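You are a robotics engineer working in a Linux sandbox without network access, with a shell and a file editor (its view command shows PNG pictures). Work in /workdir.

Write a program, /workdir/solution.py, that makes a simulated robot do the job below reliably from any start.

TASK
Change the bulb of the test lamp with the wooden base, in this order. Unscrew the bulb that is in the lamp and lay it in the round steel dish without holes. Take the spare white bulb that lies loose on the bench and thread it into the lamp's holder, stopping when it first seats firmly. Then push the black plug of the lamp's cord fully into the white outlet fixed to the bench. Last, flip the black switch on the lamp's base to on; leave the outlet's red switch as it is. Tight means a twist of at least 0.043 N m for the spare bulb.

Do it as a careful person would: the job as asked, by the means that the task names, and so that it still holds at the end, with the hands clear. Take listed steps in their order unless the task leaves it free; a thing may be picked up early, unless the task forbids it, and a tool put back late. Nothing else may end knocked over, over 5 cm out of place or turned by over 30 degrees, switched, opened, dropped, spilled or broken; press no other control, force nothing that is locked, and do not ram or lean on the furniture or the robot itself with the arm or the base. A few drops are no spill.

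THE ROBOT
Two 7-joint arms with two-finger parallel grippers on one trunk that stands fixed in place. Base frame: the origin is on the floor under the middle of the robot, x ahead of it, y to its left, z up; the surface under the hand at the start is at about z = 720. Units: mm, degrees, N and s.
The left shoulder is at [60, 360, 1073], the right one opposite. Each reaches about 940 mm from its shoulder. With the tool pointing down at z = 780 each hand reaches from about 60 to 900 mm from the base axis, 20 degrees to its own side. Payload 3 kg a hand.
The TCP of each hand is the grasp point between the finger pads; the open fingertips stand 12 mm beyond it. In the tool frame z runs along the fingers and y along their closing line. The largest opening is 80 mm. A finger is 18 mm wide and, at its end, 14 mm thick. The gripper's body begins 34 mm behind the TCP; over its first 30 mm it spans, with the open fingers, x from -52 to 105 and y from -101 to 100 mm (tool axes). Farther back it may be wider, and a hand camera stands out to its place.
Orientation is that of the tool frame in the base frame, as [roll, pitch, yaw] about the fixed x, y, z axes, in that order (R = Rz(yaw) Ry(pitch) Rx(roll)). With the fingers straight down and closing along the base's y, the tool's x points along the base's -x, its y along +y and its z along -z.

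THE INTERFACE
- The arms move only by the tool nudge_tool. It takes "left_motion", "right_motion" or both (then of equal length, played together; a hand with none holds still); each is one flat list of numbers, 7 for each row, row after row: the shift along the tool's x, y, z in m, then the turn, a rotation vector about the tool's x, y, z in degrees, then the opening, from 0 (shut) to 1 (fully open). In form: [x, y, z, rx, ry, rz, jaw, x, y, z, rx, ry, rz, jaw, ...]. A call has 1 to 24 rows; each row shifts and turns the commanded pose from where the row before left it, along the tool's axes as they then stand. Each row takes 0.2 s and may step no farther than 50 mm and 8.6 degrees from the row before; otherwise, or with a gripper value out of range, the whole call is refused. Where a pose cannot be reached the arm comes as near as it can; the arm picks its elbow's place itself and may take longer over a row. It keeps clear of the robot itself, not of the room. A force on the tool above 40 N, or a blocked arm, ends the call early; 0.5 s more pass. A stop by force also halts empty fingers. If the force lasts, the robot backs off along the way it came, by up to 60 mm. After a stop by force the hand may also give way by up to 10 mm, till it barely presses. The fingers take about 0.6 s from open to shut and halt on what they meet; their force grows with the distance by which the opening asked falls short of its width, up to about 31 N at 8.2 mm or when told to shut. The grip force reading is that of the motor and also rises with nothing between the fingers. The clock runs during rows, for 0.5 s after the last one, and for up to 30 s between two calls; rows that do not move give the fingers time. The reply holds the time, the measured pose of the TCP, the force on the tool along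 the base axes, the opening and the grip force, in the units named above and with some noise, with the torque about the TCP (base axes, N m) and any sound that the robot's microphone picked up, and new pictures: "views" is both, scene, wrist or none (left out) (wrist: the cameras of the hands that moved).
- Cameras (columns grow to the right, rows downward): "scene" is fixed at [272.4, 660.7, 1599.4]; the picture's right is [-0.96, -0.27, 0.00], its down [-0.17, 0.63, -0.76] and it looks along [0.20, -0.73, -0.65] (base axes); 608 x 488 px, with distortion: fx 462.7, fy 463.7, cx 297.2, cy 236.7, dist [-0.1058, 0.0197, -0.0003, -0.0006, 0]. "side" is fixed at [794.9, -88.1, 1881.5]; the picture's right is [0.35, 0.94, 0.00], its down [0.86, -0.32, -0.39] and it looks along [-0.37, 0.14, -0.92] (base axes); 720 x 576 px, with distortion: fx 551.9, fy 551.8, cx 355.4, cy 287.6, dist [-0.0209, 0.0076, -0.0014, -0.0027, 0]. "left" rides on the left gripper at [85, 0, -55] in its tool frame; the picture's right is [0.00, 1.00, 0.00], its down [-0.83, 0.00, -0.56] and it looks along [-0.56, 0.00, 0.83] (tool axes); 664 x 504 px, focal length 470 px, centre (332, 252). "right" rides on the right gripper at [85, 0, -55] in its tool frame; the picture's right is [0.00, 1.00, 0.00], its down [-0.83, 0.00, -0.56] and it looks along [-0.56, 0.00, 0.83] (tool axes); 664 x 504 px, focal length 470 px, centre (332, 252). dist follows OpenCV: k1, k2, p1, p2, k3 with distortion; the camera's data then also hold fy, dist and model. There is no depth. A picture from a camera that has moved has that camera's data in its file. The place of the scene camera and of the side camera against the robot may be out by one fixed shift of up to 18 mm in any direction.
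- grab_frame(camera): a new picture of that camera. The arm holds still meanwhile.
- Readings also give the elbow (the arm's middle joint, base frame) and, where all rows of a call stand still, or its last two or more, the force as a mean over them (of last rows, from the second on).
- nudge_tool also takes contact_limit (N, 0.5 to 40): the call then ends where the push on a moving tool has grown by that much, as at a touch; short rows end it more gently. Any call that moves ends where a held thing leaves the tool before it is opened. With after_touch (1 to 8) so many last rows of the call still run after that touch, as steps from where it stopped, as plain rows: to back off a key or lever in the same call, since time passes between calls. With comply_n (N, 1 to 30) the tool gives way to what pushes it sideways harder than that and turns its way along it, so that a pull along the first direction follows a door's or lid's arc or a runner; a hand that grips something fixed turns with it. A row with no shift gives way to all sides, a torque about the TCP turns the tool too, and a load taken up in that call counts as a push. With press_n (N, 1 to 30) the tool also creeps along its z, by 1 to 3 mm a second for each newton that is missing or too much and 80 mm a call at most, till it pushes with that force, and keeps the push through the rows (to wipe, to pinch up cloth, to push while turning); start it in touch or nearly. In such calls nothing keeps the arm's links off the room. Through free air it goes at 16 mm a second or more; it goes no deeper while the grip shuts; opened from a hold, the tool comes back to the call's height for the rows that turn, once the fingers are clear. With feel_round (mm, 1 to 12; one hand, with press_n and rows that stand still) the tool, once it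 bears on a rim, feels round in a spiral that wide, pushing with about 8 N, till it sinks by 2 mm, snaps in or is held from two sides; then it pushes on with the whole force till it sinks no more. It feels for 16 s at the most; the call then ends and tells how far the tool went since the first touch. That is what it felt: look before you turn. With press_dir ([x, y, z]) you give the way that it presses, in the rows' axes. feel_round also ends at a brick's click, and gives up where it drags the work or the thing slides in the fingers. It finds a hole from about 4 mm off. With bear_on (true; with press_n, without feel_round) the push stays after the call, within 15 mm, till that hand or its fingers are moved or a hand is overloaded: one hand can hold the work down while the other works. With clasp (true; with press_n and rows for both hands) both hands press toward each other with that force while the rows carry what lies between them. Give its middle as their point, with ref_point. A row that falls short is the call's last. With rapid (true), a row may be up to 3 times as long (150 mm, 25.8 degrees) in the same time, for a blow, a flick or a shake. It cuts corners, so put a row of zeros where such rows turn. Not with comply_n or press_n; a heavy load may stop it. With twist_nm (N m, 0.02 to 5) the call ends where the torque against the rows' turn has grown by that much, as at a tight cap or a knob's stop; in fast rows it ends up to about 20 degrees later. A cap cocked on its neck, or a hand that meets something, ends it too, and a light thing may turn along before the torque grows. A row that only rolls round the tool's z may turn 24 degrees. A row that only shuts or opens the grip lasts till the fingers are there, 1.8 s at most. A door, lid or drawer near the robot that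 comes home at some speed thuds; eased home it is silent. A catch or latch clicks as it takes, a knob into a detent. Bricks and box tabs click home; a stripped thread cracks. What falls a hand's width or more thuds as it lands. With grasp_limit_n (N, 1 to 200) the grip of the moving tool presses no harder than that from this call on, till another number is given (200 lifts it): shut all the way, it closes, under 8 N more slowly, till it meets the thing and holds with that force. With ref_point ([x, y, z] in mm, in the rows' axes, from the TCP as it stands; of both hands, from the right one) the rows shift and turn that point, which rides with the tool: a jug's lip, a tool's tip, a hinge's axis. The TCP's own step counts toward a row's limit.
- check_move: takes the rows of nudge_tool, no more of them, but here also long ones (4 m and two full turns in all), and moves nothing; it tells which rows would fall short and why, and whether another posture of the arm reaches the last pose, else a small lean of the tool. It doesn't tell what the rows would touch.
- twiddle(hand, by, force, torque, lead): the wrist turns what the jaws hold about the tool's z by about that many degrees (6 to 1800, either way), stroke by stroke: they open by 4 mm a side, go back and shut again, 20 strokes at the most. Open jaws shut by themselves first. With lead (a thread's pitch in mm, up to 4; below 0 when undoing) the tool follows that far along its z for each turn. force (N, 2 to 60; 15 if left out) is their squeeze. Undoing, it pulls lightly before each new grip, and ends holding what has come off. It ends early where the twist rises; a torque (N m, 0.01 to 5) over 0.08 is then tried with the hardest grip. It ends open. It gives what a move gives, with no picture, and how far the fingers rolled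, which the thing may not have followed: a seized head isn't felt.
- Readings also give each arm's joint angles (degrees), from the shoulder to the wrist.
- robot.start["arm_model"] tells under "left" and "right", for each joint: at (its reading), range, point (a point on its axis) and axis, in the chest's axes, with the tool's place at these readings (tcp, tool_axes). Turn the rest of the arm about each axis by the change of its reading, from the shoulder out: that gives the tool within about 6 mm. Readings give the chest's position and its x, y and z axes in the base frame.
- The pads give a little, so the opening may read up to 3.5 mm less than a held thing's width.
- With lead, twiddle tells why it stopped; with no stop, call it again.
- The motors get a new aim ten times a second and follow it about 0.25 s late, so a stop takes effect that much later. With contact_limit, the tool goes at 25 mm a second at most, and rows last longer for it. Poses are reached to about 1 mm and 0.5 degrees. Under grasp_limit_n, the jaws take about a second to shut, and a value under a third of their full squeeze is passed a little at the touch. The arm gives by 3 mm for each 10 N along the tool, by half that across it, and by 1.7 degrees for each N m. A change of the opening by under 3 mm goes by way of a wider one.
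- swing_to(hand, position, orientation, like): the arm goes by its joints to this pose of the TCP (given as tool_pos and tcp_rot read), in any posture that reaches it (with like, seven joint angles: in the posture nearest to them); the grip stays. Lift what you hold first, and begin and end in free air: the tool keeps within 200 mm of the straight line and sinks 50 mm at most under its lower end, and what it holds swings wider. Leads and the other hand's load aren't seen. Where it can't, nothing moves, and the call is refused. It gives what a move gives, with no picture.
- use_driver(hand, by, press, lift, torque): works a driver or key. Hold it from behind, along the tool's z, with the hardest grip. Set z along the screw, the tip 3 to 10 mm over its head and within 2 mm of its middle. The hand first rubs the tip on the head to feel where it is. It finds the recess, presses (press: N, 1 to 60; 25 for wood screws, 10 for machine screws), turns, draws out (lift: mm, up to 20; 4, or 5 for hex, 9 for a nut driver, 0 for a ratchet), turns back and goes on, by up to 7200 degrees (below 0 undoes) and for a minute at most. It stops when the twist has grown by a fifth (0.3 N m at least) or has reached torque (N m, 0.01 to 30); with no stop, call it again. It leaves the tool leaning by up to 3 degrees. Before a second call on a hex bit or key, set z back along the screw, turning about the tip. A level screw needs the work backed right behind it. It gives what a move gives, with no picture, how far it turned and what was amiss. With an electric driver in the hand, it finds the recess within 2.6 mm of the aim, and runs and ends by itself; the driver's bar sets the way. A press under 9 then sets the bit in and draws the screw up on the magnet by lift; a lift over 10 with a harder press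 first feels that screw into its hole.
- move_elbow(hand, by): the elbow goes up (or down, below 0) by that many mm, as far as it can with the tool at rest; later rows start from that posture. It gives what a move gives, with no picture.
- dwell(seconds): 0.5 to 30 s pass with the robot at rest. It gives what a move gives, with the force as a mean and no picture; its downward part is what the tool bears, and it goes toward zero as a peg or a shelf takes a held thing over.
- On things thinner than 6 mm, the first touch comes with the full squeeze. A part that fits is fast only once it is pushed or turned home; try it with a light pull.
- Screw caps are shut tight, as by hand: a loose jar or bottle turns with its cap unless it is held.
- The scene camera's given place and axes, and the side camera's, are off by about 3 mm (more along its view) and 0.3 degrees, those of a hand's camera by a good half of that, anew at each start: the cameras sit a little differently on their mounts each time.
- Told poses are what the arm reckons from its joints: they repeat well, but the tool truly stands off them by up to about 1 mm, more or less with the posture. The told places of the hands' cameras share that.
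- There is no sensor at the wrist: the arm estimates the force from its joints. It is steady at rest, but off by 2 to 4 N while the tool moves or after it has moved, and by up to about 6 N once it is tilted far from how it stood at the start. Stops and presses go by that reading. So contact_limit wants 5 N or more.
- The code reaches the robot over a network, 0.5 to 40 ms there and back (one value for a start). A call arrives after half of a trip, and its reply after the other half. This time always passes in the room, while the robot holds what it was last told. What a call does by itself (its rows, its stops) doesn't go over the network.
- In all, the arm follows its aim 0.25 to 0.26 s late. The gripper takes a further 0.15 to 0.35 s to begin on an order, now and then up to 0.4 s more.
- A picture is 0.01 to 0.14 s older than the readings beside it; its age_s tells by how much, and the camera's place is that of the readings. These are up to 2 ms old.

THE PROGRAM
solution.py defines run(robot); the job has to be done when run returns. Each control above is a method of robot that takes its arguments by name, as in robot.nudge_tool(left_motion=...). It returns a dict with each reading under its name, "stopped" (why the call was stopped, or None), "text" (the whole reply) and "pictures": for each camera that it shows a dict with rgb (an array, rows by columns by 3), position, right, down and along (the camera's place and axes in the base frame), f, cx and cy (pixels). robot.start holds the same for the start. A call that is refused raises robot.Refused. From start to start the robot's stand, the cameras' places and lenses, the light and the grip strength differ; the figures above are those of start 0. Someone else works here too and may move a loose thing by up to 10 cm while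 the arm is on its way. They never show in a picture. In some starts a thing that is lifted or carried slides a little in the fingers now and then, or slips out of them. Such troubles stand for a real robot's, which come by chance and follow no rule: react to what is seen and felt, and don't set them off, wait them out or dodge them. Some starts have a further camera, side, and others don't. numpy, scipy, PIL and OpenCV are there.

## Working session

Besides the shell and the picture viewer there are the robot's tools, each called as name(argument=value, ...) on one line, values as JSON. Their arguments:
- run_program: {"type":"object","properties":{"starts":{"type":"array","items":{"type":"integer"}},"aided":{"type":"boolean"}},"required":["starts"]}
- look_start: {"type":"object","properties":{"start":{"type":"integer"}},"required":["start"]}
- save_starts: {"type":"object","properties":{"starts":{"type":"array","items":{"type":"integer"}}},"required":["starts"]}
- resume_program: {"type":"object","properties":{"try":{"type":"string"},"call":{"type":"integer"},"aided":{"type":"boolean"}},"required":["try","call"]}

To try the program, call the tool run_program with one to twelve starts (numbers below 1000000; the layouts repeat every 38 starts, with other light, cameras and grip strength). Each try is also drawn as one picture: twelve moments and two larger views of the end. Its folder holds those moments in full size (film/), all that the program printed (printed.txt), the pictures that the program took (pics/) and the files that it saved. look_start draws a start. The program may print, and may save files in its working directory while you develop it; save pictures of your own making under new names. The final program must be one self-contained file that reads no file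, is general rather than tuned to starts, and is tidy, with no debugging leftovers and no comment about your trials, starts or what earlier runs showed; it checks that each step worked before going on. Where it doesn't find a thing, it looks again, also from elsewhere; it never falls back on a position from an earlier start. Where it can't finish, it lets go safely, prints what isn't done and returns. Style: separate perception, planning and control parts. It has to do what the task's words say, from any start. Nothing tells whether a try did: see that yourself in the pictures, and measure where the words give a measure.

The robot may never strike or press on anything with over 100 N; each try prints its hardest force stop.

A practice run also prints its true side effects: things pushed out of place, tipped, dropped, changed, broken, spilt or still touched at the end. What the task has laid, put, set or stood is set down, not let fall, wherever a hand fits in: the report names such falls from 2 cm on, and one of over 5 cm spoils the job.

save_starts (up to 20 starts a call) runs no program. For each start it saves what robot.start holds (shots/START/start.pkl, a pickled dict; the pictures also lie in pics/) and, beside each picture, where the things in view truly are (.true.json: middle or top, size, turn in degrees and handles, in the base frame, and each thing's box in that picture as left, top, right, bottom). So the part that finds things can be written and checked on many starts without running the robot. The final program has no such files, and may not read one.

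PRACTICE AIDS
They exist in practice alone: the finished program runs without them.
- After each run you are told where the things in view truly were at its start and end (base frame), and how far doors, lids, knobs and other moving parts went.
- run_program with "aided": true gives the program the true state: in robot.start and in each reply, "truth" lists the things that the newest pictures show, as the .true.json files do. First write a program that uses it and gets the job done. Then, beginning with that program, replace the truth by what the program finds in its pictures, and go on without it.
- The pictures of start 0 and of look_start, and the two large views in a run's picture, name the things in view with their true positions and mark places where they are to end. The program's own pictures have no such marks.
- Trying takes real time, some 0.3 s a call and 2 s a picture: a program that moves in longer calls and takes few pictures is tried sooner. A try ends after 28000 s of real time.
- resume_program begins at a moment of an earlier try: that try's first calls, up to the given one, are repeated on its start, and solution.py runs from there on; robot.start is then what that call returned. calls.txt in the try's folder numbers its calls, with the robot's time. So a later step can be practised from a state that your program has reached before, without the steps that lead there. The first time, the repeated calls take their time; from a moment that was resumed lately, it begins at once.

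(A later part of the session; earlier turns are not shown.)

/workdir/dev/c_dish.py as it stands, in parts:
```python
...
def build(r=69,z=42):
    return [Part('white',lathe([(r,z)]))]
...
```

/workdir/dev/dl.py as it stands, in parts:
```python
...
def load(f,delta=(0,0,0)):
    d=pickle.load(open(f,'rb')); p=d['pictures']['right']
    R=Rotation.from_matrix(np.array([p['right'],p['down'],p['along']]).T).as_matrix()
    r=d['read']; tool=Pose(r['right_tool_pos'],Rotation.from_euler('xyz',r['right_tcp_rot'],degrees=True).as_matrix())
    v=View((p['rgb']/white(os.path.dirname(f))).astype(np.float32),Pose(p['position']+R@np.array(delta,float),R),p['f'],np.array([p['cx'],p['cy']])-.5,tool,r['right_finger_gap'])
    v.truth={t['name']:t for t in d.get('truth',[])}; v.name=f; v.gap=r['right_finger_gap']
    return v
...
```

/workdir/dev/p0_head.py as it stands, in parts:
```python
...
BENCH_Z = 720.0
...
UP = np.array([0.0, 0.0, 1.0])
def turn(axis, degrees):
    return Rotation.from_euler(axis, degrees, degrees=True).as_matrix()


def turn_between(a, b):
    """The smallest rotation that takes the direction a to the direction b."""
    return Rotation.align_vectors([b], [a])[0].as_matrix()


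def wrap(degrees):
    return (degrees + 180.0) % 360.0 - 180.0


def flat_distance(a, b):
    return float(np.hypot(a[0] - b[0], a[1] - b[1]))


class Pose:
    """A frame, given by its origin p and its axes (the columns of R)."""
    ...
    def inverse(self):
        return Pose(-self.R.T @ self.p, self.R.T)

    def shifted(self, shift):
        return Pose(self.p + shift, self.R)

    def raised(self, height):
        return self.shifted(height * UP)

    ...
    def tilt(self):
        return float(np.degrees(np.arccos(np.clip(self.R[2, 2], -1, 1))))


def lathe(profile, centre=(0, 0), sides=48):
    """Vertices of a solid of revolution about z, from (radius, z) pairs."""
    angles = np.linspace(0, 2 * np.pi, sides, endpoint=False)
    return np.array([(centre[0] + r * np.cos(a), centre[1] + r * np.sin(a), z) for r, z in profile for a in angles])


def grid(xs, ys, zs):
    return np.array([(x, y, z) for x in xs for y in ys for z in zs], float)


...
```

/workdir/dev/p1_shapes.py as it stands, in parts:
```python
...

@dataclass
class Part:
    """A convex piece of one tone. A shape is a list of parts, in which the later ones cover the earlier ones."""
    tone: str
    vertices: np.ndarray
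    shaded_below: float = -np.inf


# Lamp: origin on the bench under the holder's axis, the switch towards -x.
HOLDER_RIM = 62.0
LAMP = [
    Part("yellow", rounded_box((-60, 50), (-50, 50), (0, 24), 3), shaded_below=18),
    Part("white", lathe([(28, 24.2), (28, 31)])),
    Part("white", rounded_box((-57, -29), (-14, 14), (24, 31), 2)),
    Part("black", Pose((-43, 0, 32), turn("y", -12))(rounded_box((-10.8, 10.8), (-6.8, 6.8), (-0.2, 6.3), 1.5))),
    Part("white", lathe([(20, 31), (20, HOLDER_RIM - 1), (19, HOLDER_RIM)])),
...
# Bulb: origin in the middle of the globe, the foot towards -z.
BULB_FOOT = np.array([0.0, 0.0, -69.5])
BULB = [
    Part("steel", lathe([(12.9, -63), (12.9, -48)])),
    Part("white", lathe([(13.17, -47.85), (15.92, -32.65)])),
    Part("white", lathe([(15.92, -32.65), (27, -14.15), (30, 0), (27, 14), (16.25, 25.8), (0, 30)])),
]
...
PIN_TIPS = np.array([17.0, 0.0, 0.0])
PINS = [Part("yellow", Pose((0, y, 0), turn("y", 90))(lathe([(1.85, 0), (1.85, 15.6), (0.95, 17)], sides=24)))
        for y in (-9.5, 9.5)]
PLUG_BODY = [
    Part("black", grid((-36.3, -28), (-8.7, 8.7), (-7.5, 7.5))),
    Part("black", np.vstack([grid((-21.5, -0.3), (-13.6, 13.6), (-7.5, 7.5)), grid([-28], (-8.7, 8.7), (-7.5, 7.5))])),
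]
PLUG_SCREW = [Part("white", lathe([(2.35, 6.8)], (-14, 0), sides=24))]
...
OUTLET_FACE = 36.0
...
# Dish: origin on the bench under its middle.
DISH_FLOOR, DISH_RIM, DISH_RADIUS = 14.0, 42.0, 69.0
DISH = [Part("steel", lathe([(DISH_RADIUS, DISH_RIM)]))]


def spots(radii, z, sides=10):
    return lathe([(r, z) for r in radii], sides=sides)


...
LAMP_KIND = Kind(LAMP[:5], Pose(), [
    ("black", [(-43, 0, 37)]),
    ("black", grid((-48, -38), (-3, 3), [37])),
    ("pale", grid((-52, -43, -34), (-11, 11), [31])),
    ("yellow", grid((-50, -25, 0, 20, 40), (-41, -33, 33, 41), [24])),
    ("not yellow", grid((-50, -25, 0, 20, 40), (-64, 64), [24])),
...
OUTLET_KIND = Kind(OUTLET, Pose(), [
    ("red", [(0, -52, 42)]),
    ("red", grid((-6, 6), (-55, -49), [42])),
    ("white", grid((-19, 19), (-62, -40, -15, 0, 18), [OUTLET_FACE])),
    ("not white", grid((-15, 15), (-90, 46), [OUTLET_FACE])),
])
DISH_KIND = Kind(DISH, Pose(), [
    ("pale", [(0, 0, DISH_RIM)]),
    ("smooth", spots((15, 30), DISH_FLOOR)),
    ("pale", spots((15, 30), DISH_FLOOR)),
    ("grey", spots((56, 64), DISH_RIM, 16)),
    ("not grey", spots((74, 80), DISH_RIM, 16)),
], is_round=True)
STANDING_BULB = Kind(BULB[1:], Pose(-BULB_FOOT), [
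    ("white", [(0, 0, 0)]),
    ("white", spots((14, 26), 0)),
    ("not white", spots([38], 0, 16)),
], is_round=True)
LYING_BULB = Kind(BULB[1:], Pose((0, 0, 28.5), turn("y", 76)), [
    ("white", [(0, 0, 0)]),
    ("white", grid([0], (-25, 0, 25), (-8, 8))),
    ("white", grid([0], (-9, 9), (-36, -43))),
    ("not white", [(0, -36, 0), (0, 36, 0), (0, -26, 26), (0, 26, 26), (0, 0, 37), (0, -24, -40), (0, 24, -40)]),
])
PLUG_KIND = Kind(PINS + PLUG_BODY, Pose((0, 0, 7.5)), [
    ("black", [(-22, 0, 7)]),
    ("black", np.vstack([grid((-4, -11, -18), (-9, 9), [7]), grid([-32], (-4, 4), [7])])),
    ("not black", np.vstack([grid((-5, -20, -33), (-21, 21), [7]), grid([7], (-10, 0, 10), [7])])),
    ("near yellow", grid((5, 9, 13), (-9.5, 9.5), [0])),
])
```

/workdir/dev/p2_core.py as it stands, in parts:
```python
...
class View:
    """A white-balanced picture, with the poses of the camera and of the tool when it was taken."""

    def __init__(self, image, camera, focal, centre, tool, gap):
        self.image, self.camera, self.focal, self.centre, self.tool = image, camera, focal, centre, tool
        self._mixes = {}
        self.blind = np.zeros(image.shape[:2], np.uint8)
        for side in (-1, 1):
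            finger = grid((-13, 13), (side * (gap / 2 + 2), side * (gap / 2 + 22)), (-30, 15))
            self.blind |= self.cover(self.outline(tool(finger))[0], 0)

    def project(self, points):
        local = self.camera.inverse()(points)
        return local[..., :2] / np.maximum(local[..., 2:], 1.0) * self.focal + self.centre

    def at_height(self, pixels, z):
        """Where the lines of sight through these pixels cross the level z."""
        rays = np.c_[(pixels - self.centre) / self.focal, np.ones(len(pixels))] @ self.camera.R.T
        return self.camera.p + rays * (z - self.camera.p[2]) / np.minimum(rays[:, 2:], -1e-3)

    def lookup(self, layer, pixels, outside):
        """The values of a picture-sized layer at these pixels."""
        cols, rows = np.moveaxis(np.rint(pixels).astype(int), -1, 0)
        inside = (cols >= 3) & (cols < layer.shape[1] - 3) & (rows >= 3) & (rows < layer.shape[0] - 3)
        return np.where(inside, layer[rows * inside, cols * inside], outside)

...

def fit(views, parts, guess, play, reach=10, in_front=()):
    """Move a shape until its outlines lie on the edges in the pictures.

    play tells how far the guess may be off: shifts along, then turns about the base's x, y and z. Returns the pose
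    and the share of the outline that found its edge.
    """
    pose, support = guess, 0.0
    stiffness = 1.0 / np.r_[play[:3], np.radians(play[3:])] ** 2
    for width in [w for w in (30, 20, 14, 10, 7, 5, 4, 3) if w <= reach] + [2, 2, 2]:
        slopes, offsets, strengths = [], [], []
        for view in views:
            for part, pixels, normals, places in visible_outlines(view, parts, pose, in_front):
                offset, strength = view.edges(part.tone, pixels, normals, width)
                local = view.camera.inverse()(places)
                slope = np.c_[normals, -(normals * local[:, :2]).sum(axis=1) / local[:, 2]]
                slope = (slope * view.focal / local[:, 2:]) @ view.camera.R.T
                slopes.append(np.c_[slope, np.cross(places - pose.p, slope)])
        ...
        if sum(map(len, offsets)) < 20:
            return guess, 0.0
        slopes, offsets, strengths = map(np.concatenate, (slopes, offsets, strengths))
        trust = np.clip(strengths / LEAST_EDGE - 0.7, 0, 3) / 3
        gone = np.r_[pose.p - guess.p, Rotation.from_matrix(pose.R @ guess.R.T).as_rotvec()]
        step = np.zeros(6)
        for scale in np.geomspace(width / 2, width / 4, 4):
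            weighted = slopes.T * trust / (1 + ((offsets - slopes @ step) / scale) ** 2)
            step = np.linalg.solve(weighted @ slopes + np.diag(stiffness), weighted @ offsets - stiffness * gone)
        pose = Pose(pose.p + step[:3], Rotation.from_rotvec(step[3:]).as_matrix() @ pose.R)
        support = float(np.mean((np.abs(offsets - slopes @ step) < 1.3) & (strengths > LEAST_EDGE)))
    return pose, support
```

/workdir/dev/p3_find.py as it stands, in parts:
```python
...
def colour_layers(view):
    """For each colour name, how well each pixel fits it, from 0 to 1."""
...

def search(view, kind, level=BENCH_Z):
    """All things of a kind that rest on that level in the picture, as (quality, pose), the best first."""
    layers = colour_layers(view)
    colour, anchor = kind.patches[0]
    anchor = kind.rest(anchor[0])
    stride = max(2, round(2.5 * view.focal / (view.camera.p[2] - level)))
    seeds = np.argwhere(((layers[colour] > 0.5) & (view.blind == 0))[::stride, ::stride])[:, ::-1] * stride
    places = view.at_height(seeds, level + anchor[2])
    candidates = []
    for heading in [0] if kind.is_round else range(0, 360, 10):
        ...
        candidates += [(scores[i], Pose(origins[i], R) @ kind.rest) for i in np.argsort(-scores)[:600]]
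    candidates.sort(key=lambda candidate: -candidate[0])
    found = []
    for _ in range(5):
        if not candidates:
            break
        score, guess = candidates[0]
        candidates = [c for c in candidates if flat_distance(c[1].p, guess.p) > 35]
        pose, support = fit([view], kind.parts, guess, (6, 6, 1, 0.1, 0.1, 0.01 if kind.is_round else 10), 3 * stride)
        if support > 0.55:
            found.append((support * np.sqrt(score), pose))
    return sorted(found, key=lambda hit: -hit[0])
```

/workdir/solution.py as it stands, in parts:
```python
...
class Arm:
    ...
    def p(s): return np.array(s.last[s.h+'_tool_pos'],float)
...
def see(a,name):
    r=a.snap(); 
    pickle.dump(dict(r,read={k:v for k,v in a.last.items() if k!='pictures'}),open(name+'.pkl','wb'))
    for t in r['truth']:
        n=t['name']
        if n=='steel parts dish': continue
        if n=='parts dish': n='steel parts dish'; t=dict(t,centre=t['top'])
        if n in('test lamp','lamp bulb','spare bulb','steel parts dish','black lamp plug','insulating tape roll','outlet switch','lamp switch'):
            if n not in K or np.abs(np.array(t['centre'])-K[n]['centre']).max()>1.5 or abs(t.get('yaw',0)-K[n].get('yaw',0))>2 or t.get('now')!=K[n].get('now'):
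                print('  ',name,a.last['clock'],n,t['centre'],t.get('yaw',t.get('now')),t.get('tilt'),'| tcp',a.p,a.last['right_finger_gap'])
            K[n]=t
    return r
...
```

View /tmp/m.png

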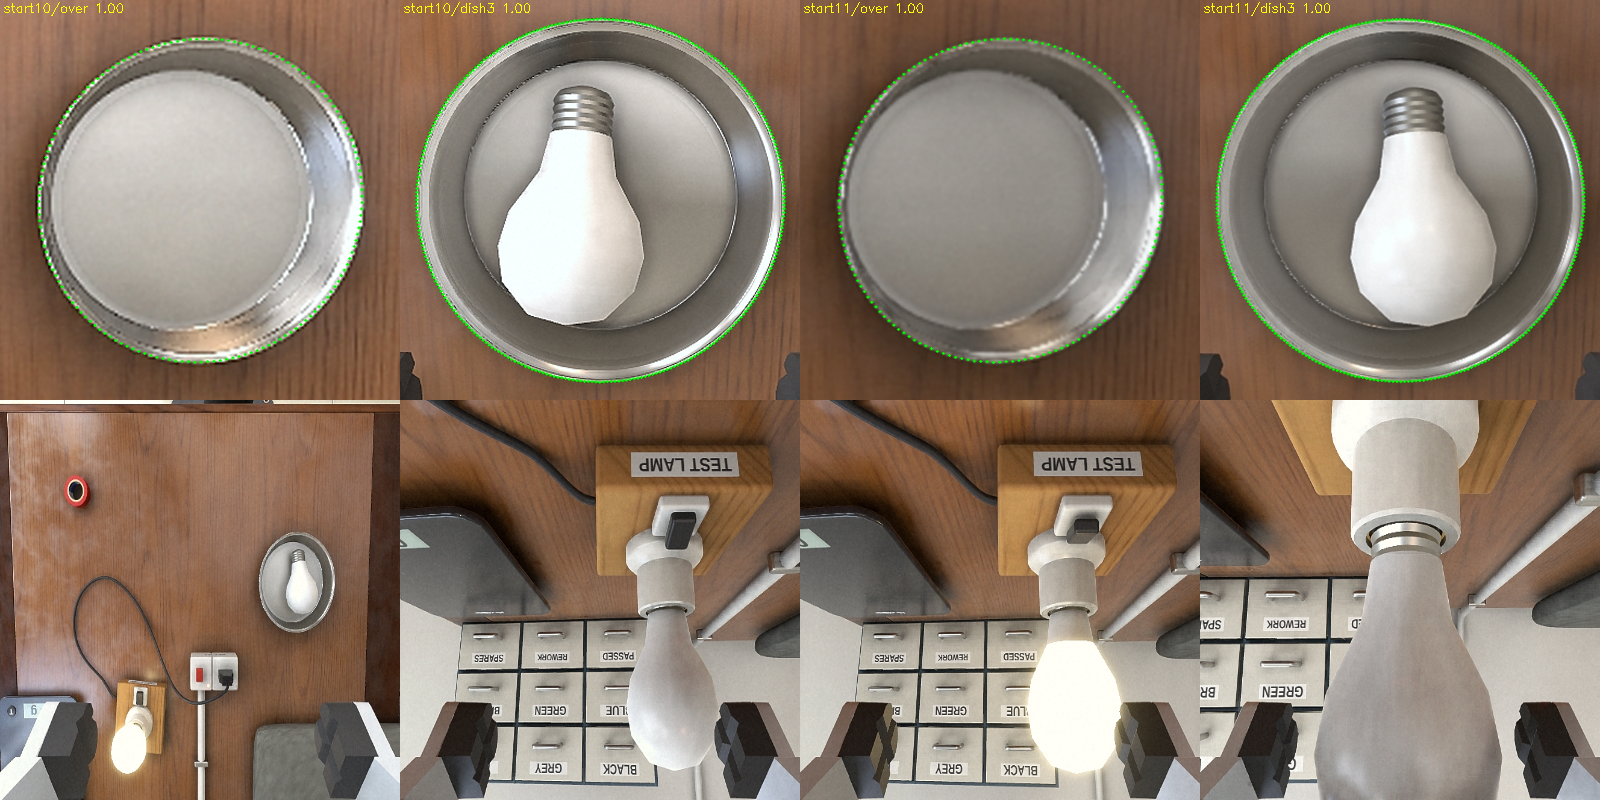

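```bash
cd /workdir/dev && python3 - <<'E'
s=open('p1_shapes.py').read()
s=s.replace('14.0, 42.0, 69.0','14.0, 42.0, 75.0').replace('DISH = [Part("steel"','DISH = [Part("white"').replace('spots((56, 64), DISH_RIM','spots((62, 71), DISH_RIM').replace('spots((74, 80), DISH_RIM','spots((79, 85), DISH_RIM')
s=s.replace('''BULB_FOOT = np.array([0.0, 0.0, -69.5])
''','''BULB_FOOT = np.array([0.0, 0.0, -69.5])
THREAD_PITCH = 3.6
SEATED_HEIGHT, LOOSE_HEIGHT = 112.0, 117.4  # of the globe over the lamp's origin, at the two ends of the thread
LYING_TILT = 76.0
''').replace('turn("y", 76)','turn("y", LYING_TILT)')
s=s.rstrip('\n')+'''


@dataclass
class Thing:
    kind: Kind
    pose: Pose


'''
open('p1_shapes.py','w').write(s)
s=open('p2_core.py').read()
s=s.replace('''    def __init__(self, image, camera, focal, centre, tool, gap):''','''    def __init__(self, image, camera, focal, centre, tool, gap):''')
s=s.replace('''def fit(views, parts, guess, play, reach=10, in_front=()):''','''def fit(views, parts, guess, play, reach=10, in_front=(), axes=np.eye(3)):''')
s=s.replace("shifts along, then turns about the base's x, y and z. Returns the pose\n    and the share","shifts along, then turns about the three axes. Returns the pose and\n    the share")
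s=s.replace('''    stiffness = 1.0 / np.r_[play[:3], np.radians(play[3:])] ** 2
''','''    scaled = np.kron(np.eye(2), axes) / np.r_[play[:3], np.radians(play[3:])]
    stiffness = scaled @ scaled.T
''').replace("+ np.diag(stiffness), weighted @ offsets - stiffness * gone","+ stiffness, weighted @ offsets - stiffness @ gone")
open('p2_core.py','w').write(s)
s=open('p3_find.py').read().rstrip('\n')
s=s.replace("def search(view, kind, level=BENCH_Z):","def search(view, kind, level=BENCH_Z, in_front=()):")
s=s.replace("""        pose, support = fit([view], kind.parts, guess, (6, 6, 1, 0.1, 0.1, 0.01 if kind.is_round else 10), 3 * stride)
        if support > 0.55:
            found.append((support * np.sqrt(score), pose))
    return sorted(found, key=lambda hit: -hit[0])""","""        pose, support = fit([view], kind.parts, guess, resting_play(kind), 3 * stride, in_front)
        found.append((support * np.sqrt(score), Thing(kind, pose)))
    return found""").replace("as (quality, pose), the best first.","as pairs of quality and thing.").replace("All things of a kind that rest","What may be things of a kind resting")
s=s.replace("def search(",'''def resting_play(kind):
    return 6, 6, 1, 0.1, 0.1, 0.01 if kind.is_round else 10


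def search(''')
s+='''


def recognise(view, name, known, in_front=()):
    """Search the picture for the thing of that name. The bulbs look alike, so the known things are ruled out."""
    if name.endswith("bulb"):
        hits = [hit for kind in (STANDING_BULB, LYING_BULB) for hit in search(view, kind)]
        for other, height, room in (("lamp", SEATED_HEIGHT, 25), ("outlet", OUTLET_FACE, 30), ("dish", DISH_RIM, 65),
                                    ("spare bulb", 0, 35)):
            if other != name and other in known:
                place = known[other].pose.p + height * UP
                hits = [(quality, thing) for quality, thing in hits
                        if flat_distance(view.at_height(view.project([thing.pose.p]), place[2])[0], place) > room]
    elif name == "plug":
        hits = [hit for level in (0, 18, OUTLET_FACE) for hit in search(view, PLUG_KIND, BENCH_Z + level)]
    else:
        hits = search(view, {"lamp": LAMP_KIND, "outlet": OUTLET_KIND, "dish": DISH_KIND}[name], in_front=in_front)
    quality, thing = max(hits, key=lambda hit: hit[0], default=(0, None))
    return thing if quality > 0.5 else None


def follow(view, thing, in_front=()):
    """The thing as the picture shows it, if it is still about where it was; else None."""
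    for reach in (7, 20):
        pose, support = fit([view], thing.kind.parts, thing.pose, resting_play(thing.kind), reach, in_front)
        if support > 0.75:
            return Thing(thing.kind, pose)
    return None


def solids(parts, pose):
    return [pose(part.vertices) for part in parts]


def follow_lamp(view, lamp, bulb=None, turned=0.0):
    """The lamp's pose, seen past a bulb (by default one in its holder), if it has turned by up to that much."""
    in_front = solids(BULB, bulb or lamp.raised(LOOSE_HEIGHT))
    for angle in np.linspace(0, turned, 1 + int(abs(turned) // 6)):
        for reach in (7, 20):
            guess = lamp @ Pose(R=turn("z", angle))
            pose, support = fit([view], LAMP, guess, (5, 5, 5, 0.03, 0.03, 10), reach, in_front)
            if support > 0.8:
                return pose
    return None


def bulb_in_holder(view, lamp):
    """The pose of a bulb that stands in the lamp's holder, or None."""
    pose, support = fit([view], BULB[2:], Pose(lamp.p).raised(SEATED_HEIGHT + 3), (1, 1, 5, 0.3, 0.3, 0.01), 20)
    in_place = flat_distance(pose.p, lamp.p) < 8 and -3 < pose.p[2] - lamp.p[2] - SEATED_HEIGHT < 12
    return pose if support > 0.55 and in_place else None


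def bulb_in_dish(view, dish):
    """The bulb that lies in the dish, or None."""
    for heading in (0, 180, 45, -45, 90, -90, 135, -135):
        for along, aside in ((18, 0), (15, 15), (15, -15), (30, 0)):
            guess = Pose(dish.p, turn("z", heading)) @ Pose((along, aside, DISH_FLOOR)) @ LYING_BULB.rest
            pose, support = fit([view], LYING_BULB.parts, guess, (10, 10, 2, 1, 1, 20), 30)
            if support > 0.6 and flat_distance(pose.p, dish.p) < DISH_RADIUS - 25:
                return Thing(LYING_BULB, pose)
    return None


def held_bulb(view, grip):
    """The pose of the bulb in the fingers, from the pose in the tool that it last had; or None."""
    for reach, swing in ((7, 0), (30, 0), (30, 12), (30, -12)):
        guess = view.tool @ Pose(R=turn("y", swing)) @ grip
        pose, support = fit([view], BULB[1:], guess, (5, 5, 5, 8, 8, 0.01), reach, axes=guess.R)
        if support > 0.75:
            return pose
    return None


def held_plug(view, grip):
    """The pose of the plug in the fingers, from the pose in the tool that it last had; or None."""
    for slide, swing in ((0, 0), (5, 0), (-5, 0), (10, 0), (0, 20), (0, -20), (6, 20), (6, -20)):
        guess = view.tool @ Pose(R=turn("y", swing)) @ grip @ Pose((slide, 0, 0))
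        rough, _ = fit([view], PINS + PLUG_BODY + PLUG_SCREW, guess, (5, 2, 5, 0.3, 8, 2), 20, axes=guess.R)
        roots = [rough(grid((-8, -0.5), (-14, 14), (-7, 7)))]
        pose, support = fit([view], PINS + PLUG_SCREW, rough, (3, 3, 3, 0.3, 5, 1), 3, roots, rough.R)
        if support > 0.75:
            return pose
    return None


def plug_gap(view, outlet):
    """How far a plug that stands in the outlet is from its face; None if there is no such plug."""
    facing = 0 if outlet.inverse()(view.camera.p)[0] < 0 else 180
    home = plugged_in(outlet, facing)
    pose, support = fit([view], PLUG_BODY + PLUG_SCREW, home, (0.05, 1, 5, 1, 0.1, 0.1), 20)
    return pose.p[2] - home.p[2] if support > 0.45 else None


def globe_brightness(view, lamp):
    """How bright the darker parts of the lamp's bulb are, from 0 to 1."""
    pixels = view.project(lamp(grid((-12, 0, 12), (-12, 0, 12), SEATED_HEIGHT + np.array([-12, 0, 12]))))
    return float(np.percentile(view.lookup(view.image.mean(axis=2), pixels, 0), 20))


def bare_spots(view):
    """Places where the picture shows a hand's width of empty bench."""
    layers = colour_layers(view)
    taken = np.maximum.reduce([layers["grey"], layers["yellow"], layers["red"], view.blind])
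    places = grid(np.arange(250, 800, 20), np.arange(-500, 400, 20), [BENCH_Z])
    around = view.project(places[:, None] + spots((8, 16, 24, 32, 40), 0, 24))
    return places[(view.lookup(taken, around, 1) > 0.5).sum(axis=1) < 2]


class Eye:
    """The camera on an arm's hand."""

    def __init__(self, robot, arm):
        self.robot, self.arm = robot, arm
        self.mount = arm.pose.inverse() @ self._told_pose(robot.start["pictures"][arm.side])
        self.offset = np.zeros(3)
        self.white = None

    @staticmethod
    def _told_pose(picture):
        axes = np.array([picture["right"], picture["down"], picture["along"]]).T
        return Pose(picture["position"], Rotation.from_matrix(axes).as_matrix())

    @staticmethod
    def _white_point(rgb):
        colours = cv2.blur(rgb, (5, 5)).reshape(-1, 3)
        paleness = colours.min(axis=1)
        low, high = np.percentile(paleness, [95, 99])
        white = np.median(colours[(paleness >= low) & (paleness <= high)], axis=0)
        return np.float32(255 * white / white.mean())

    def look(self):
        picture = self.robot.grab_frame(camera=self.arm.side)["pictures"][self.arm.side]
        rgb, told = np.float32(picture["rgb"]), self._told_pose(picture)
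        if self.white is None:
            self.white = self._white_point(rgb)
        centre = np.array([picture["cx"], picture["cy"]]) - 0.5
        return View(rgb / self.white, told @ Pose(self.offset), picture["f"], centre, told @ self.mount.inverse(),
                    self.arm.gap)

    def calibrate(self, views, places):
        """Work out how the camera sits on its mount, from where one point of the bench seems to be from several sides."""
        system = np.vstack([np.c_[np.eye(3)[:, :2], -view.camera.R] for view in views])
        seen = np.concatenate([place - BENCH_Z * UP for place in places])
        solution = np.linalg.lstsq(system, seen, rcond=None)[0]
        agrees = np.abs(system @ solution - seen).max() < 1.5
        if agrees:
            self.offset = self.offset + solution[2:]
        return agrees


'''
open('p3_find.py','w').write(s)
s=open('p1_shapes.py').read()
s=s.replace('''

def spots(''','''

def plugged_in(outlet, facing):
    """The pose of a plug that is fully in the outlet, with its z towards the outlet's -x (0) or +x (180)."""
    return outlet @ Pose((0, 0, OUTLET_FACE), turn("z", facing + 180) @ turn("y", 90))


def spots(''')
open('p1_shapes.py','w').write(s)
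E
cat > p4_plan.py <<'E'
# ----------------------------------------------------------------------------------------------------------------------
# Planning
# ----------------------------------------------------------------------------------------------------------------------

def hand(place, yaw=0.0, pitch=0.0):
    """A tool pose. At yaw 0 the camera is on the robot's side; a pitch above 0 lifts the camera's side."""
    return Pose(place, turn("z", yaw) @ turn("y", 180 + pitch))


def wrist_yaw(pose):
    """The yaw of a tool pose, within the one full turn that the wrist has."""
    return (pose.heading + 180 + 110) % 360 - 110


def waypoints(start, goal, step, angle):
    """Poses along the straight way to the goal, turning the way round that the wrist allows."""
    yaws = wrist_yaw(start), wrist_yaw(goal)
    leaning = turn("z", -yaws[0]) @ start.R
    lean = Rotation.from_matrix(leaning.T @ turn("z", -yaws[1]) @ goal.R).as_rotvec()
    swing = np.hypot(yaws[1] - yaws[0], np.degrees(np.linalg.norm(lean)))
    count = int(max(np.linalg.norm(goal.p - start.p) / step, swing / angle)) + 1
    return [Pose(start.p + (goal.p - start.p) * t,
                 turn("z", np.interp(t, (0, 1), yaws)) @ leaning @ Rotation.from_rotvec(lean * t).as_matrix())
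            for t in np.linspace(0, 1, count + 1)[1:]]


OUT_OF_THE_WAY = hand((380, 420, 1300))
OVERLOOKS = [hand((x, y, BENCH_Z + z), 0, pitch) for x, y, z, pitch in (
    (510, -100, 510, 30), (510, 120, 480, 25), (540, -320, 500, 20), (640, -100, 450, 10), (420, -200, 330, 30),
    (420, 50, 330, 30), (620, 50, 300, 15), (620, -250, 300, 15))]
STROKE_YAWS = (-35.0, 175.0)
HAND_BODY = np.vstack([
    grid((-22, 0, 22), np.linspace(-100, 100, 21), [-36]),
    grid((-32, 32), np.linspace(-102, 102, 21), (-60, -80, -100)),
    grid((-52, -40), (-15, 0, 15), (-44, -62, -80)),
    *[grid([x], (-15, 0, 15), [z]) for x, z in ((45, -63), (62, -63), (78, -63), (100, -47), (113, -63), (90, -80))],
    lathe([(48, z) for z in range(-110, -230, -20)], sides=20),
])


def hand_points(gap):
    """Points on the outside of the hand, in the tool's frame."""
    across = gap / 2 + np.array([0, 7, 14])
    return np.vstack([HAND_BODY, grid((-9, 0, 9), np.r_[across, -across], (12, 0, -12, -24))])


class Relief:
    """A height map of things on the bench, grown by a margin."""
    CELL, CORNER, SIZE = 2.0, np.array([0.0, -800.0]), (800, 600)

    def __init__(self, things, margin):
        self.heights = np.full(self.SIZE, BENCH_Z, np.float32)
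        pieces = [piece for thing in things for piece in solids(thing.kind.parts, thing.pose)]
        for piece in sorted(pieces, key=lambda piece: piece[:, 2].max()):
            footprint, top = cv2.convexHull(self._cells(piece)), float(piece[:, 2].max() + margin)
            cv2.fillConvexPoly(self.heights, footprint, top)
            cv2.polylines(self.heights, [footprint], True, top, int(2 * margin / self.CELL) + 1)

    def _cells(self, points):
        return np.rint((points[:, :2] - self.CORNER) / self.CELL).astype(np.int32)

    def is_clear(self, poses, points):
        places = np.vstack([pose(points) for pose in poses])
        cols, rows = np.clip(self._cells(places), 0, np.array(self.SIZE[::-1]) - 1).T
        return bool(np.all(places[:, 2] > self.heights[rows, cols]))

    def route(self, start, goal, points):
        """The corners of a way to the goal: straight if that is clear, else up, across and down."""
        if self.is_clear(waypoints(start, goal, 10, 5), points):
            return [goal]
        z = max(start.p[2], goal.p[2])
        while not self.is_clear(waypoints(start.at_height(z), goal.at_height(z), 10, 5), points):
            z += 10
        return [start.at_height(z), goal.at_height(z), goal]


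def backed_off(pose, distance):
    return pose @ Pose((0, 0, -distance))


def viewpoints(target, distance, mount):
    """Tool poses from which the camera has the target in the middle of its picture."""
    for pitch in (25, 10, 0, -15):
        R = hand(target, 0, pitch).R
        yield Pose(target - R @ mount((0, 0, distance)), R)


def slanted_bulb_grips(bulb):
    """Grips on the globe at a slant to the bulb's axis, from which it can be both stood and laid."""
    if bulb.tilt < 45:
        angles = [(yaw, pitch) for pitch in (-45, 45) for yaw in (0, 30, -30, 60, -60, 90)]
    else:
        angles = [(bulb.heading + yaw, pitch) for yaw, pitch in ((0, 30), (180, -25), (0, 15), (180, -15), (0, 45))]
    return [backed_off(hand(bulb.p, yaw, pitch), 3) for yaw, pitch in angles]


def bulb_set_downs(grip, place, tilt):
    """Tool poses that put a bulb, held at a slant, over a place on a level surface with its axis at that tilt."""
    upright_pitch = np.degrees(np.arctan2(grip.R[0, 2], -grip.R[2, 2]))
    side = -np.sign(upright_pitch)
    height = max(-BULB_FOOT[2] * np.cos(np.radians(tilt)), LYING_BULB.rest.p[2])
    for yaw in (0, 30, -30, 60, 90, 120, 150, 180):
        globe = place + turn("z", yaw) @ (side * 18 * np.sin(np.radians(tilt)), 0, height)
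        R = hand(globe, yaw, upright_pitch + side * tilt).R
        yield Pose(globe - R @ grip.p, R)


def plug_grip(plug, pitch, reverse=False):
    """A grip across the straight sides of a lying plug; with a pitch, the fingers point towards the pins."""
    place = plug((-16.5, 0, 0))
    level = place[2] - PLUG_KIND.rest.p[2]
    place[2] = (level if level > BENCH_Z + 5 else BENCH_Z) + 16.5
    return hand(place, plug.heading + (0 if reverse else 180), pitch)


def switch_presses(lamp):
    """Tool poses that put one open fingertip on the raised end of the lamp's rocker."""
    for side, skew in ((1, 0), (-1, 0), (1, 20), (-1, -20)):
        R = hand(lamp.p, lamp.heading + skew, -40).R
        yield Pose(lamp((-37, 0, 38)) - R @ (9, side * 47, 12), R)


E
cat > p5_control.py <<'E'
# ----------------------------------------------------------------------------------------------------------------------
# Control
# ----------------------------------------------------------------------------------------------------------------------

class Trouble(Exception):
    """A step did not work."""


class Arm:
    FULL_GAP = 80.0
    STILL = np.zeros(6)

    def __init__(self, robot, side):
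        self.robot, self.side, self.reading = robot, side, robot.start
        self.opening = 1.0
        self.held_width = None

    @property
    def pose(self):
        return Pose(self.reading[self.side + "_tool_pos"], turn("xyz", self.reading[self.side + "_tcp_rot"]))

    @property
    def gap(self):
        return self.reading[self.side + "_finger_gap"]

    @property
    def holds(self):
        return self.held_width is not None and self.gap > 0.75 * self.held_width

    def heard(self, sound):
        return any(line.startswith("heard") and sound in line for line in self.reading["text"].splitlines())

    def _rows(self, goals, step, angle):
        poses = [self.pose]
        for goal in goals:
            poses += waypoints(poses[-1], goal, step, angle)
        steps = [a.inverse() @ b for a, b in zip(poses, poses[1:])]
        return [np.r_[s.p / 1000, Rotation.from_matrix(s.R).as_rotvec(degrees=True)] for s in steps]

    def _motion(self, rows):
        return {self.side + "_motion": [float(value) for row in rows for value in (*row, self.opening)]}

    def _play(self, rows, **options):
        """Run the rows, and tell whether all of them ran."""
        for first in range(0, len(rows), 24):
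            self.reading = self.robot.nudge_tool(**self._motion(rows[first:first + 24]), **options)
            if self.held_width is not None and not self.holds:
                raise Trouble("what the hand held has slipped out")
            if self.reading["stopped"]:
                return False
        return True

    def reaches(self, goals):
        reply = self.robot.check_move(**self._motion(self._rows(goals, 400, 60)))
        return "short" not in reply["text"]

    def move(self, *goals, step=35):
        if not self._play(self._rows(goals, step, 7.5)):
            self.wait()
            raise Trouble("the arm was stopped on its way")

    def wait(self):
        self._play([self.STILL] * 3)

    def touch(self, goal, force):
        """Move gently towards the goal, and tell whether the force stopped it."""
        return not self._play(self._rows([goal], 2, 4), contact_limit=force)

    def lean(self, goal, force):
        """Like touch, but a stop counts only once it has come twice at the same place."""
        last = None
        while self.touch(goal, force):
            if last is not None and np.linalg.norm(goal.p - last) - np.linalg.norm(goal.p - self.pose.p) < 1.0:
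                return True
            last = self.pose.p
        return False

    def ease_to(self, goal):
        if self.lean(goal, 8) and np.linalg.norm(goal.p - self.pose.p) > 3:
            raise Trouble("something is in the hand's way")

    def roll(self, angles, rate, feed=0.0, **options):
        """Turn about the tool's z by each angle in turn, advancing by feed for each full turn."""
        rows = []
        for angle in angles:
            count = int(abs(angle) / rate) + 1
            rows += [np.array([0, 0, feed * angle / 360 / 1000, 0, 0, angle]) / count] * count
        settle = [self.STILL] * 3 if "press_n" in options else []
        if not self._play(settle + rows, **options):
            raise Trouble("the hand was stopped while turning")

    def press_down(self, force):
        self._play([self.STILL] * 10, press_n=force, press_dir=[float(v) for v in -self.pose.R[2]])

    def close(self, force, width):
        """Shut the fingers on a thing of about that width."""
        self.opening = 0.0
        self._play([self.STILL], grasp_limit_n=force)
        if abs(self.gap - width) > 4:
            self.wait()
        if abs(self.gap - width) > 4:
            raise Trouble(f"the fingers shut to {self.gap:.0f} mm on a thing {width:.0f} mm wide")
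        self.held_width = self.gap

    def open(self, gap=FULL_GAP):
        self.opening, self.held_width = min(gap / self.FULL_GAP, 1.0), None
        for _ in range(3):
            if abs(self.gap - self.opening * self.FULL_GAP) > 2:
                self._play([self.STILL])


E
cat > p6_job.py <<'E'
# ----------------------------------------------------------------------------------------------------------------------
# The job
# ----------------------------------------------------------------------------------------------------------------------

GLOBE_WIDTH, PLUG_WIDTH = 57.5, 27.0
TURNING_GRIP, CARRYING_GRIP, FULL_GRIP = 18, 25, 200
ATTEMPTS = 6


@dataclass
class Load:
    """What the hand carries, and its pose in the tool's frame."""
    parts: list
    grip: Pose


class Job:
    def __init__(self, robot):
        self.arm, self.idle_arm = Arm(robot, "right"), Arm(robot, "left")
        self.eye = Eye(robot, self.arm)
        self.things = {}
        self.bare = np.empty((0, 3))
        self.load = None
        self.holder_is_empty = False
        self.plug_may_be_in = False

    # Getting about and finding things

    def relief(self, margin, but=()):
        return Relief([thing for name, thing in self.things.items() if name not in but], margin)

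    def carried(self, tool):
        return solids(self.load.parts, tool @ self.load.grip) if self.load else []

    def travel(self, goal):
        points = np.vstack([hand_points(self.arm.gap), *self.carried(Pose())])
        self.arm.move(*self.relief(10).route(self.arm.pose, goal, points))

    def choose(self, options, gap=Arm.FULL_GAP, but=()):
        """The first of these tool poses that keeps clear of the things and can be reached, or None."""
        relief, points = self.relief(4, but), hand_points(gap)
        return next((pose for pose in options if relief.is_clear([pose], points) and self.arm.reaches([pose])), None)

    def pick(self, options, gap=Arm.FULL_GAP, but=()):
        pose = self.choose(options, gap, but)
        if pose is None:
            raise Trouble("the hand cannot get to where it is needed")
        return pose

    def view_of(self, thing, distance=230):
        return self.pick(viewpoints(thing.pose.p, distance, self.eye.mount))

    def bare_spots_near(self, place):
        return sorted(self.bare, key=lambda spot: flat_distance(spot, place))

    def look_round(self, wanted):
        """Look over the bench from one place after another till the wanted thing is seen, noting the others too."""
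        for overlook in OVERLOOKS:
            self.arm.move(self.arm.pose.at_height(max(self.arm.pose.p[2], BENCH_Z + 200)), overlook)
            view = self.eye.look()
            if self.load is None:
                self.bare = bare_spots(view)
            for name in dict.fromkeys(["lamp", "outlet", "dish", "plug", wanted]):
                thing = recognise(view, name, self.things, self.carried(view.tool))
                if thing and (name not in self.things or flat_distance(thing.pose.p, self.things[name].pose.p) > 8):
                    self.things[name] = thing
            if wanted in self.things:
                return self.things[wanted]
        raise Trouble(f"the {wanted} is nowhere to be seen")

    def home_in(self, name, station):
        """Go to the pose that station gives for the thing and look, until the thing is where it was expected."""
        for _ in range(5):
            expected = self.things.get(name) or self.look_round(name)
            self.travel(station(expected))
            view = self.eye.look()
            in_front = self.carried(view.tool)
            if name == "lamp" and not self.holder_is_empty:
                in_front += solids(BULB, expected.pose.raised(SEATED_HEIGHT))
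            del self.things[name]
            seen = follow(view, expected, in_front) or recognise(view, name, self.things, in_front)
            if seen:
                self.things[name] = seen
                if seen.kind is expected.kind and flat_distance(seen.pose.p, expected.pose.p) < 8:
                    return seen, view
        raise Trouble(f"the {name} does not stay where it was seen")

    def take(self, name, parts, force, width):
        self.arm.close(force, width)
        self.load = Load(parts, self.arm.pose.inverse() @ self.things.pop(name).pose)

    def set_down(self, goal):
        """Lower the load till it rests, which it should do at the goal, and let go of it."""
        self.arm.move(goal.raised(22), step=12)
        if not self.arm.lean(goal.raised(-10), 5):
            raise Trouble("nothing took the load's weight")
        self.release()

    def release(self):
        self.load = None
        self.arm.open(self.arm.gap + 14)
        self.arm.move(backed_off(self.arm.pose, 50), step=12)
        self.arm.open()

    def let_go(self):
        """Put down what the hand carries, open it and take it up."""
        if self.load and self.arm.holds:
            self.arm.move(self.arm.pose.raised(30), step=10)
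            tool = self.arm.pose
            drop = tool.p[2] - np.vstack([*self.carried(tool), tool(hand_points(self.arm.gap))])[:, 2].min()
            goal = self.pick(Pose(spot + (drop + 1) * UP, tool.R) for spot in self.bare_spots_near(tool.p))
            self.travel(goal.raised(60))
            self.set_down(goal)
        elif self.arm.pose.p[2] < BENCH_Z + 160:
            self.release()
        self.load = None
        self.arm.open()

    # The lamp

    @staticmethod
    def over_lamp(lamp, yaw=45.0):
        return hand(lamp.pose.p, yaw).at_height(BENCH_Z + 175)

    def watch_lamp(self, view, bulb=None, turned=0.0):
        pose = follow_lamp(view, self.things["lamp"].pose, bulb, turned)
        if pose is None:
            raise Trouble("the lamp is not where it was")
        self.things["lamp"] = Thing(LAMP_KIND, pose)
        return pose

    def check_holder(self, name):
        """Look whether the holder has a bulb in it, and if so note it under that name."""
        lamp, view = self.home_in("lamp", self.over_lamp)
        bulb = bulb_in_holder(view, lamp.pose)
        self.holder_is_empty = bulb is None
        if bulb:
            self.things[name] = Thing(STANDING_BULB, bulb)

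    def grip_in_holder(self, name, yaw):
        """Grip the bulb in the holder from above. Returns how many degrees of thread it is from its seat."""
        lamp = self.things["lamp"].pose
        grip = hand(lamp.p, yaw).at_height(self.things[name].pose.p[2] + 1)
        if self.arm.pose.p[2] > grip.p[2] + 20:
            self.arm.move(grip.at_height(self.arm.pose.p[2]))
            self.arm.ease_to(grip)
        else:
            self.arm.roll([wrist_yaw(self.arm.pose) - yaw], 22)
        for _ in range(4):
            view = self.eye.look()
            lamp = self.watch_lamp(view)
            bulb = bulb_in_holder(view, lamp)
            if bulb is None:
                raise Trouble("the bulb is not in the holder")
            error = np.r_[lamp.p[:2], bulb.p[2] + 1] - view.tool.p
            if np.linalg.norm(error) < 0.7:
                break
            self.arm.move(self.arm.pose.shifted(error))
        self.things[name] = Thing(STANDING_BULB, bulb)
        self.arm.close(TURNING_GRIP, GLOBE_WIDTH)
        return (bulb.p[2] - lamp.p[2] - SEATED_HEIGHT) / THREAD_PITCH * 360

    def survey(self):
        self.idle_arm.move(OUT_OF_THE_WAY)
        for name in ("spare bulb", "lamp", "outlet", "dish", "plug"):
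            if name not in self.things:
                self.look_round(name)
        sightings = [self.home_in("lamp", lambda lamp: self.over_lamp(lamp, yaw)) for yaw in (135, 50, -35)]
        views = [view for _, view in sightings]
        if not self.eye.calibrate(views, [self.watch_lamp(view).p for view in views]):
            raise Trouble("the views of the lamp do not agree")

    # The old bulb

    def unscrew(self):
        thread = (LOOSE_HEIGHT - SEATED_HEIGHT) / THREAD_PITCH * 360
        to_go = max(thread - self.grip_in_holder("old bulb", STROKE_YAWS[0]), 0) + 120
        while True:
            stroke = min(to_go, STROKE_YAWS[1] - STROKE_YAWS[0])
            before = self.watch_lamp(self.eye.look(), turned=15)
            self.arm.roll([-15], 6, press_n=8)
            if abs(wrap(self.watch_lamp(self.eye.look(), turned=15).heading - before.heading)) > 10:
                self.arm.roll([15], 6)
                raise Trouble("the lamp turns along with the bulb")
            self.arm.roll([15 - stroke], 14, press_n=4)
            self.arm.open()
            to_go -= stroke
            if to_go < 40:
                return
            self.grip_in_holder("old bulb", STROKE_YAWS[0])

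    def lift_out_of_holder(self):
        self.arm.roll([wrist_yaw(self.arm.pose)], 22)
        lamp = self.watch_lamp(self.eye.look(), turned=15)
        bulb = Pose(lamp.p).raised(LOOSE_HEIGHT)
        self.things["old bulb"] = Thing(STANDING_BULB, bulb)
        self.arm.move(self.pick(slanted_bulb_grips(bulb), but=["old bulb"]))
        self.take("old bulb", BULB, TURNING_GRIP, GLOBE_WIDTH)
        start = self.arm.pose
        self.arm.move(start.raised(7), step=3)
        seen = follow_lamp(self.eye.look(), lamp, bulb.raised(7))
        if seen is None or seen.p[2] - lamp.p[2] > 3:
            self.arm.lean(start, 5)
            self.release()
            raise Trouble("the bulb still hangs in its thread")
        self.arm.move(start.raised(40), step=10)
        self.holder_is_empty = True

    def pick_up_slanted(self, name):
        bulb, _ = self.home_in(name, lambda bulb: backed_off(self.pick(slanted_bulb_grips(bulb.pose), but=[name]), 70))
        grip = self.pick(slanted_bulb_grips(bulb.pose), but=[name])
        self.arm.move(backed_off(grip, 50))
        self.arm.ease_to(grip)
        self.take(name, BULB, CARRYING_GRIP, GLOBE_WIDTH)
        self.arm.move(grip.raised(15), step=8)

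    def old_bulb_is_in_dish(self):
        dish, view = self.home_in("dish", lambda dish: self.view_of(dish, 280))
        bulb = bulb_in_dish(view, dish.pose)
        if bulb:
            self.things["old bulb"] = bulb
        return bulb is not None

    def remove_old_bulb(self):
        self.check_holder("old bulb")
        if not self.holder_is_empty:
            self.unscrew()
            self.lift_out_of_holder()
        elif self.old_bulb_is_in_dish():
            return
        else:
            self.pick_up_slanted("old bulb")

        def laid(dish):
            floor = dish.pose.at_height(BENCH_Z + DISH_FLOOR).p
            return self.pick(bulb_set_downs(self.load.grip, floor, LYING_TILT - 4), but=["dish"])

        dish, _ = self.home_in("dish", lambda dish: laid(dish).raised(70))
        self.set_down(laid(dish))
        if not self.old_bulb_is_in_dish():
            raise Trouble("the old bulb is not in the dish")

    # The spare bulb

    def stand_spare_up(self):
        self.pick_up_slanted("spare bulb")
        goal = self.pick(pose for spot in self.bare_spots_near(self.arm.pose.p)
                         for pose in bulb_set_downs(self.load.grip, spot, 0))
        self.travel(goal.raised(30))
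        self.set_down(goal)

    def pick_up_spare(self):
        def grip_on(bulb):
            return self.pick((hand(bulb.pose.p + UP, yaw) for yaw in (45, 0, 90, 135)), but=["spare bulb"])

        def station(bulb):
            return grip_on(bulb).raised(70) if bulb.kind is STANDING_BULB else self.view_of(bulb)

        bulb, _ = self.home_in("spare bulb", station)
        if bulb.kind is LYING_BULB:
            self.stand_spare_up()
            bulb, _ = self.home_in("spare bulb", station)
        if bulb.kind is LYING_BULB:
            raise Trouble("the spare bulb did not stay upright")
        grip = grip_on(bulb)
        self.arm.move(grip.raised(45))
        self.arm.ease_to(grip)
        self.take("spare bulb", BULB, CARRYING_GRIP, GLOBE_WIDTH)
        self.arm.move(grip.raised(15), step=8)
        self.watch_bulb(self.eye.look())

    def watch_bulb(self, view):
        bulb = held_bulb(view, self.load.grip)
        if bulb is None:
            raise Trouble("the bulb does not sit in the fingers as it should")
        self.load.grip = view.tool.inverse() @ bulb
        return bulb

    def line_up_with_holder(self, aside):
        """Bring the bulb upright, with its foot just over the holder's mouth. Returns the height left."""
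        for height in (12, 5, 2.5, 2.5, 2.5, 2.5, 2.5):
            view = self.eye.look()
            bulb = self.watch_bulb(view)
            foot, mouth = bulb(BULB_FOOT), self.watch_lamp(view, bulb)((*aside, HOLDER_RIM))
            if flat_distance(foot, mouth) < 0.3 and foot[2] - mouth[2] < 3.5:
                return foot[2] - mouth[2]
            righting = turn_between(bulb.R[:, 2], UP) if height > 2.5 else np.eye(3)
            wanted = Pose(mouth + height * UP, righting) @ Pose(-foot) @ view.tool
            self.arm.move(self.arm.pose @ view.tool.inverse() @ wanted, step=5)
        return height

    def put_into_holder(self):
        def station(lamp):
            bulb = self.over_lamp(lamp) @ self.load.grip
            R = turn_between(bulb.R[:, 2], UP) @ self.over_lamp(lamp).R
            return Pose(lamp.pose((0, 0, HOLDER_RIM + 30)) - R @ self.load.grip(BULB_FOOT), R)

        self.home_in("lamp", station)
        self.holder_is_empty = False
        for aside in ((0, 0), (0, 0), (0.7, 0), (-0.7, 0), (0, 0.7), (0, -0.7)):
            on_rim = self.line_up_with_holder(aside)
            on_rim = self.arm.pose.raised(-on_rim)
            self.arm.touch(on_rim.raised(-6), 5)
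            if self.arm.pose.p[2] > on_rim.p[2] - 3:
                self.arm.roll([-40, 60, -20], 8, press_n=3)
            if self.arm.pose.p[2] < on_rim.p[2] - 3:
                self.arm.lean(self.arm.pose.at_height(on_rim.p[2] - 18), 5)
                view = self.eye.look()
                bulb = self.watch_bulb(view)
                if bulb.p[2] - self.watch_lamp(view, bulb).p[2] < LOOSE_HEIGHT + 3:
                    self.things["spare bulb"], self.load = Thing(STANDING_BULB, bulb), None
                    self.arm.open()
                    return
            self.arm.move(on_rim.raised(8), step=4)
        raise Trouble("the bulb does not go into the holder")

    def lamp_follows(self, angle, **options):
        """Turn the bulb in by that angle, and tell whether it took the lamp along."""
        before = self.things["lamp"].pose
        self.arm.roll([angle], 10, THREAD_PITCH, **options)
        return wrap(before.heading - self.watch_lamp(self.eye.look(), turned=-angle).heading) > 2.5

    def screw_in(self):
        """Turn the bulb till it is seated.

        The wrist cannot feel so small a twist. But the lamp stands loose, and the twist that makes it turn on the
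        bench under a light push is somewhat more than the one asked for: the bulb is tight once the lamp follows.
        """
        for _ in range(6):
            to_go = self.grip_in_holder("spare bulb", STROKE_YAWS[1] - 20)
            self.arm.move(self.arm.pose.raised(-1))
            self.watch_lamp(self.eye.look(), turned=-15)
            while wrist_yaw(self.arm.pose) > STROKE_YAWS[0]:
                angle = 24 if to_go > 100 else 8
                to_go -= angle
                if self.lamp_follows(angle) and self.lamp_follows(5, press_n=4):
                    self.release()
                    return
            self.arm.open()
        raise Trouble("the bulb turns without seating")

    def fit_spare_bulb(self):
        if not self.holder_is_empty:
            self.check_holder("spare bulb")
        if self.holder_is_empty:
            self.pick_up_spare()
            self.put_into_holder()
        self.screw_in()
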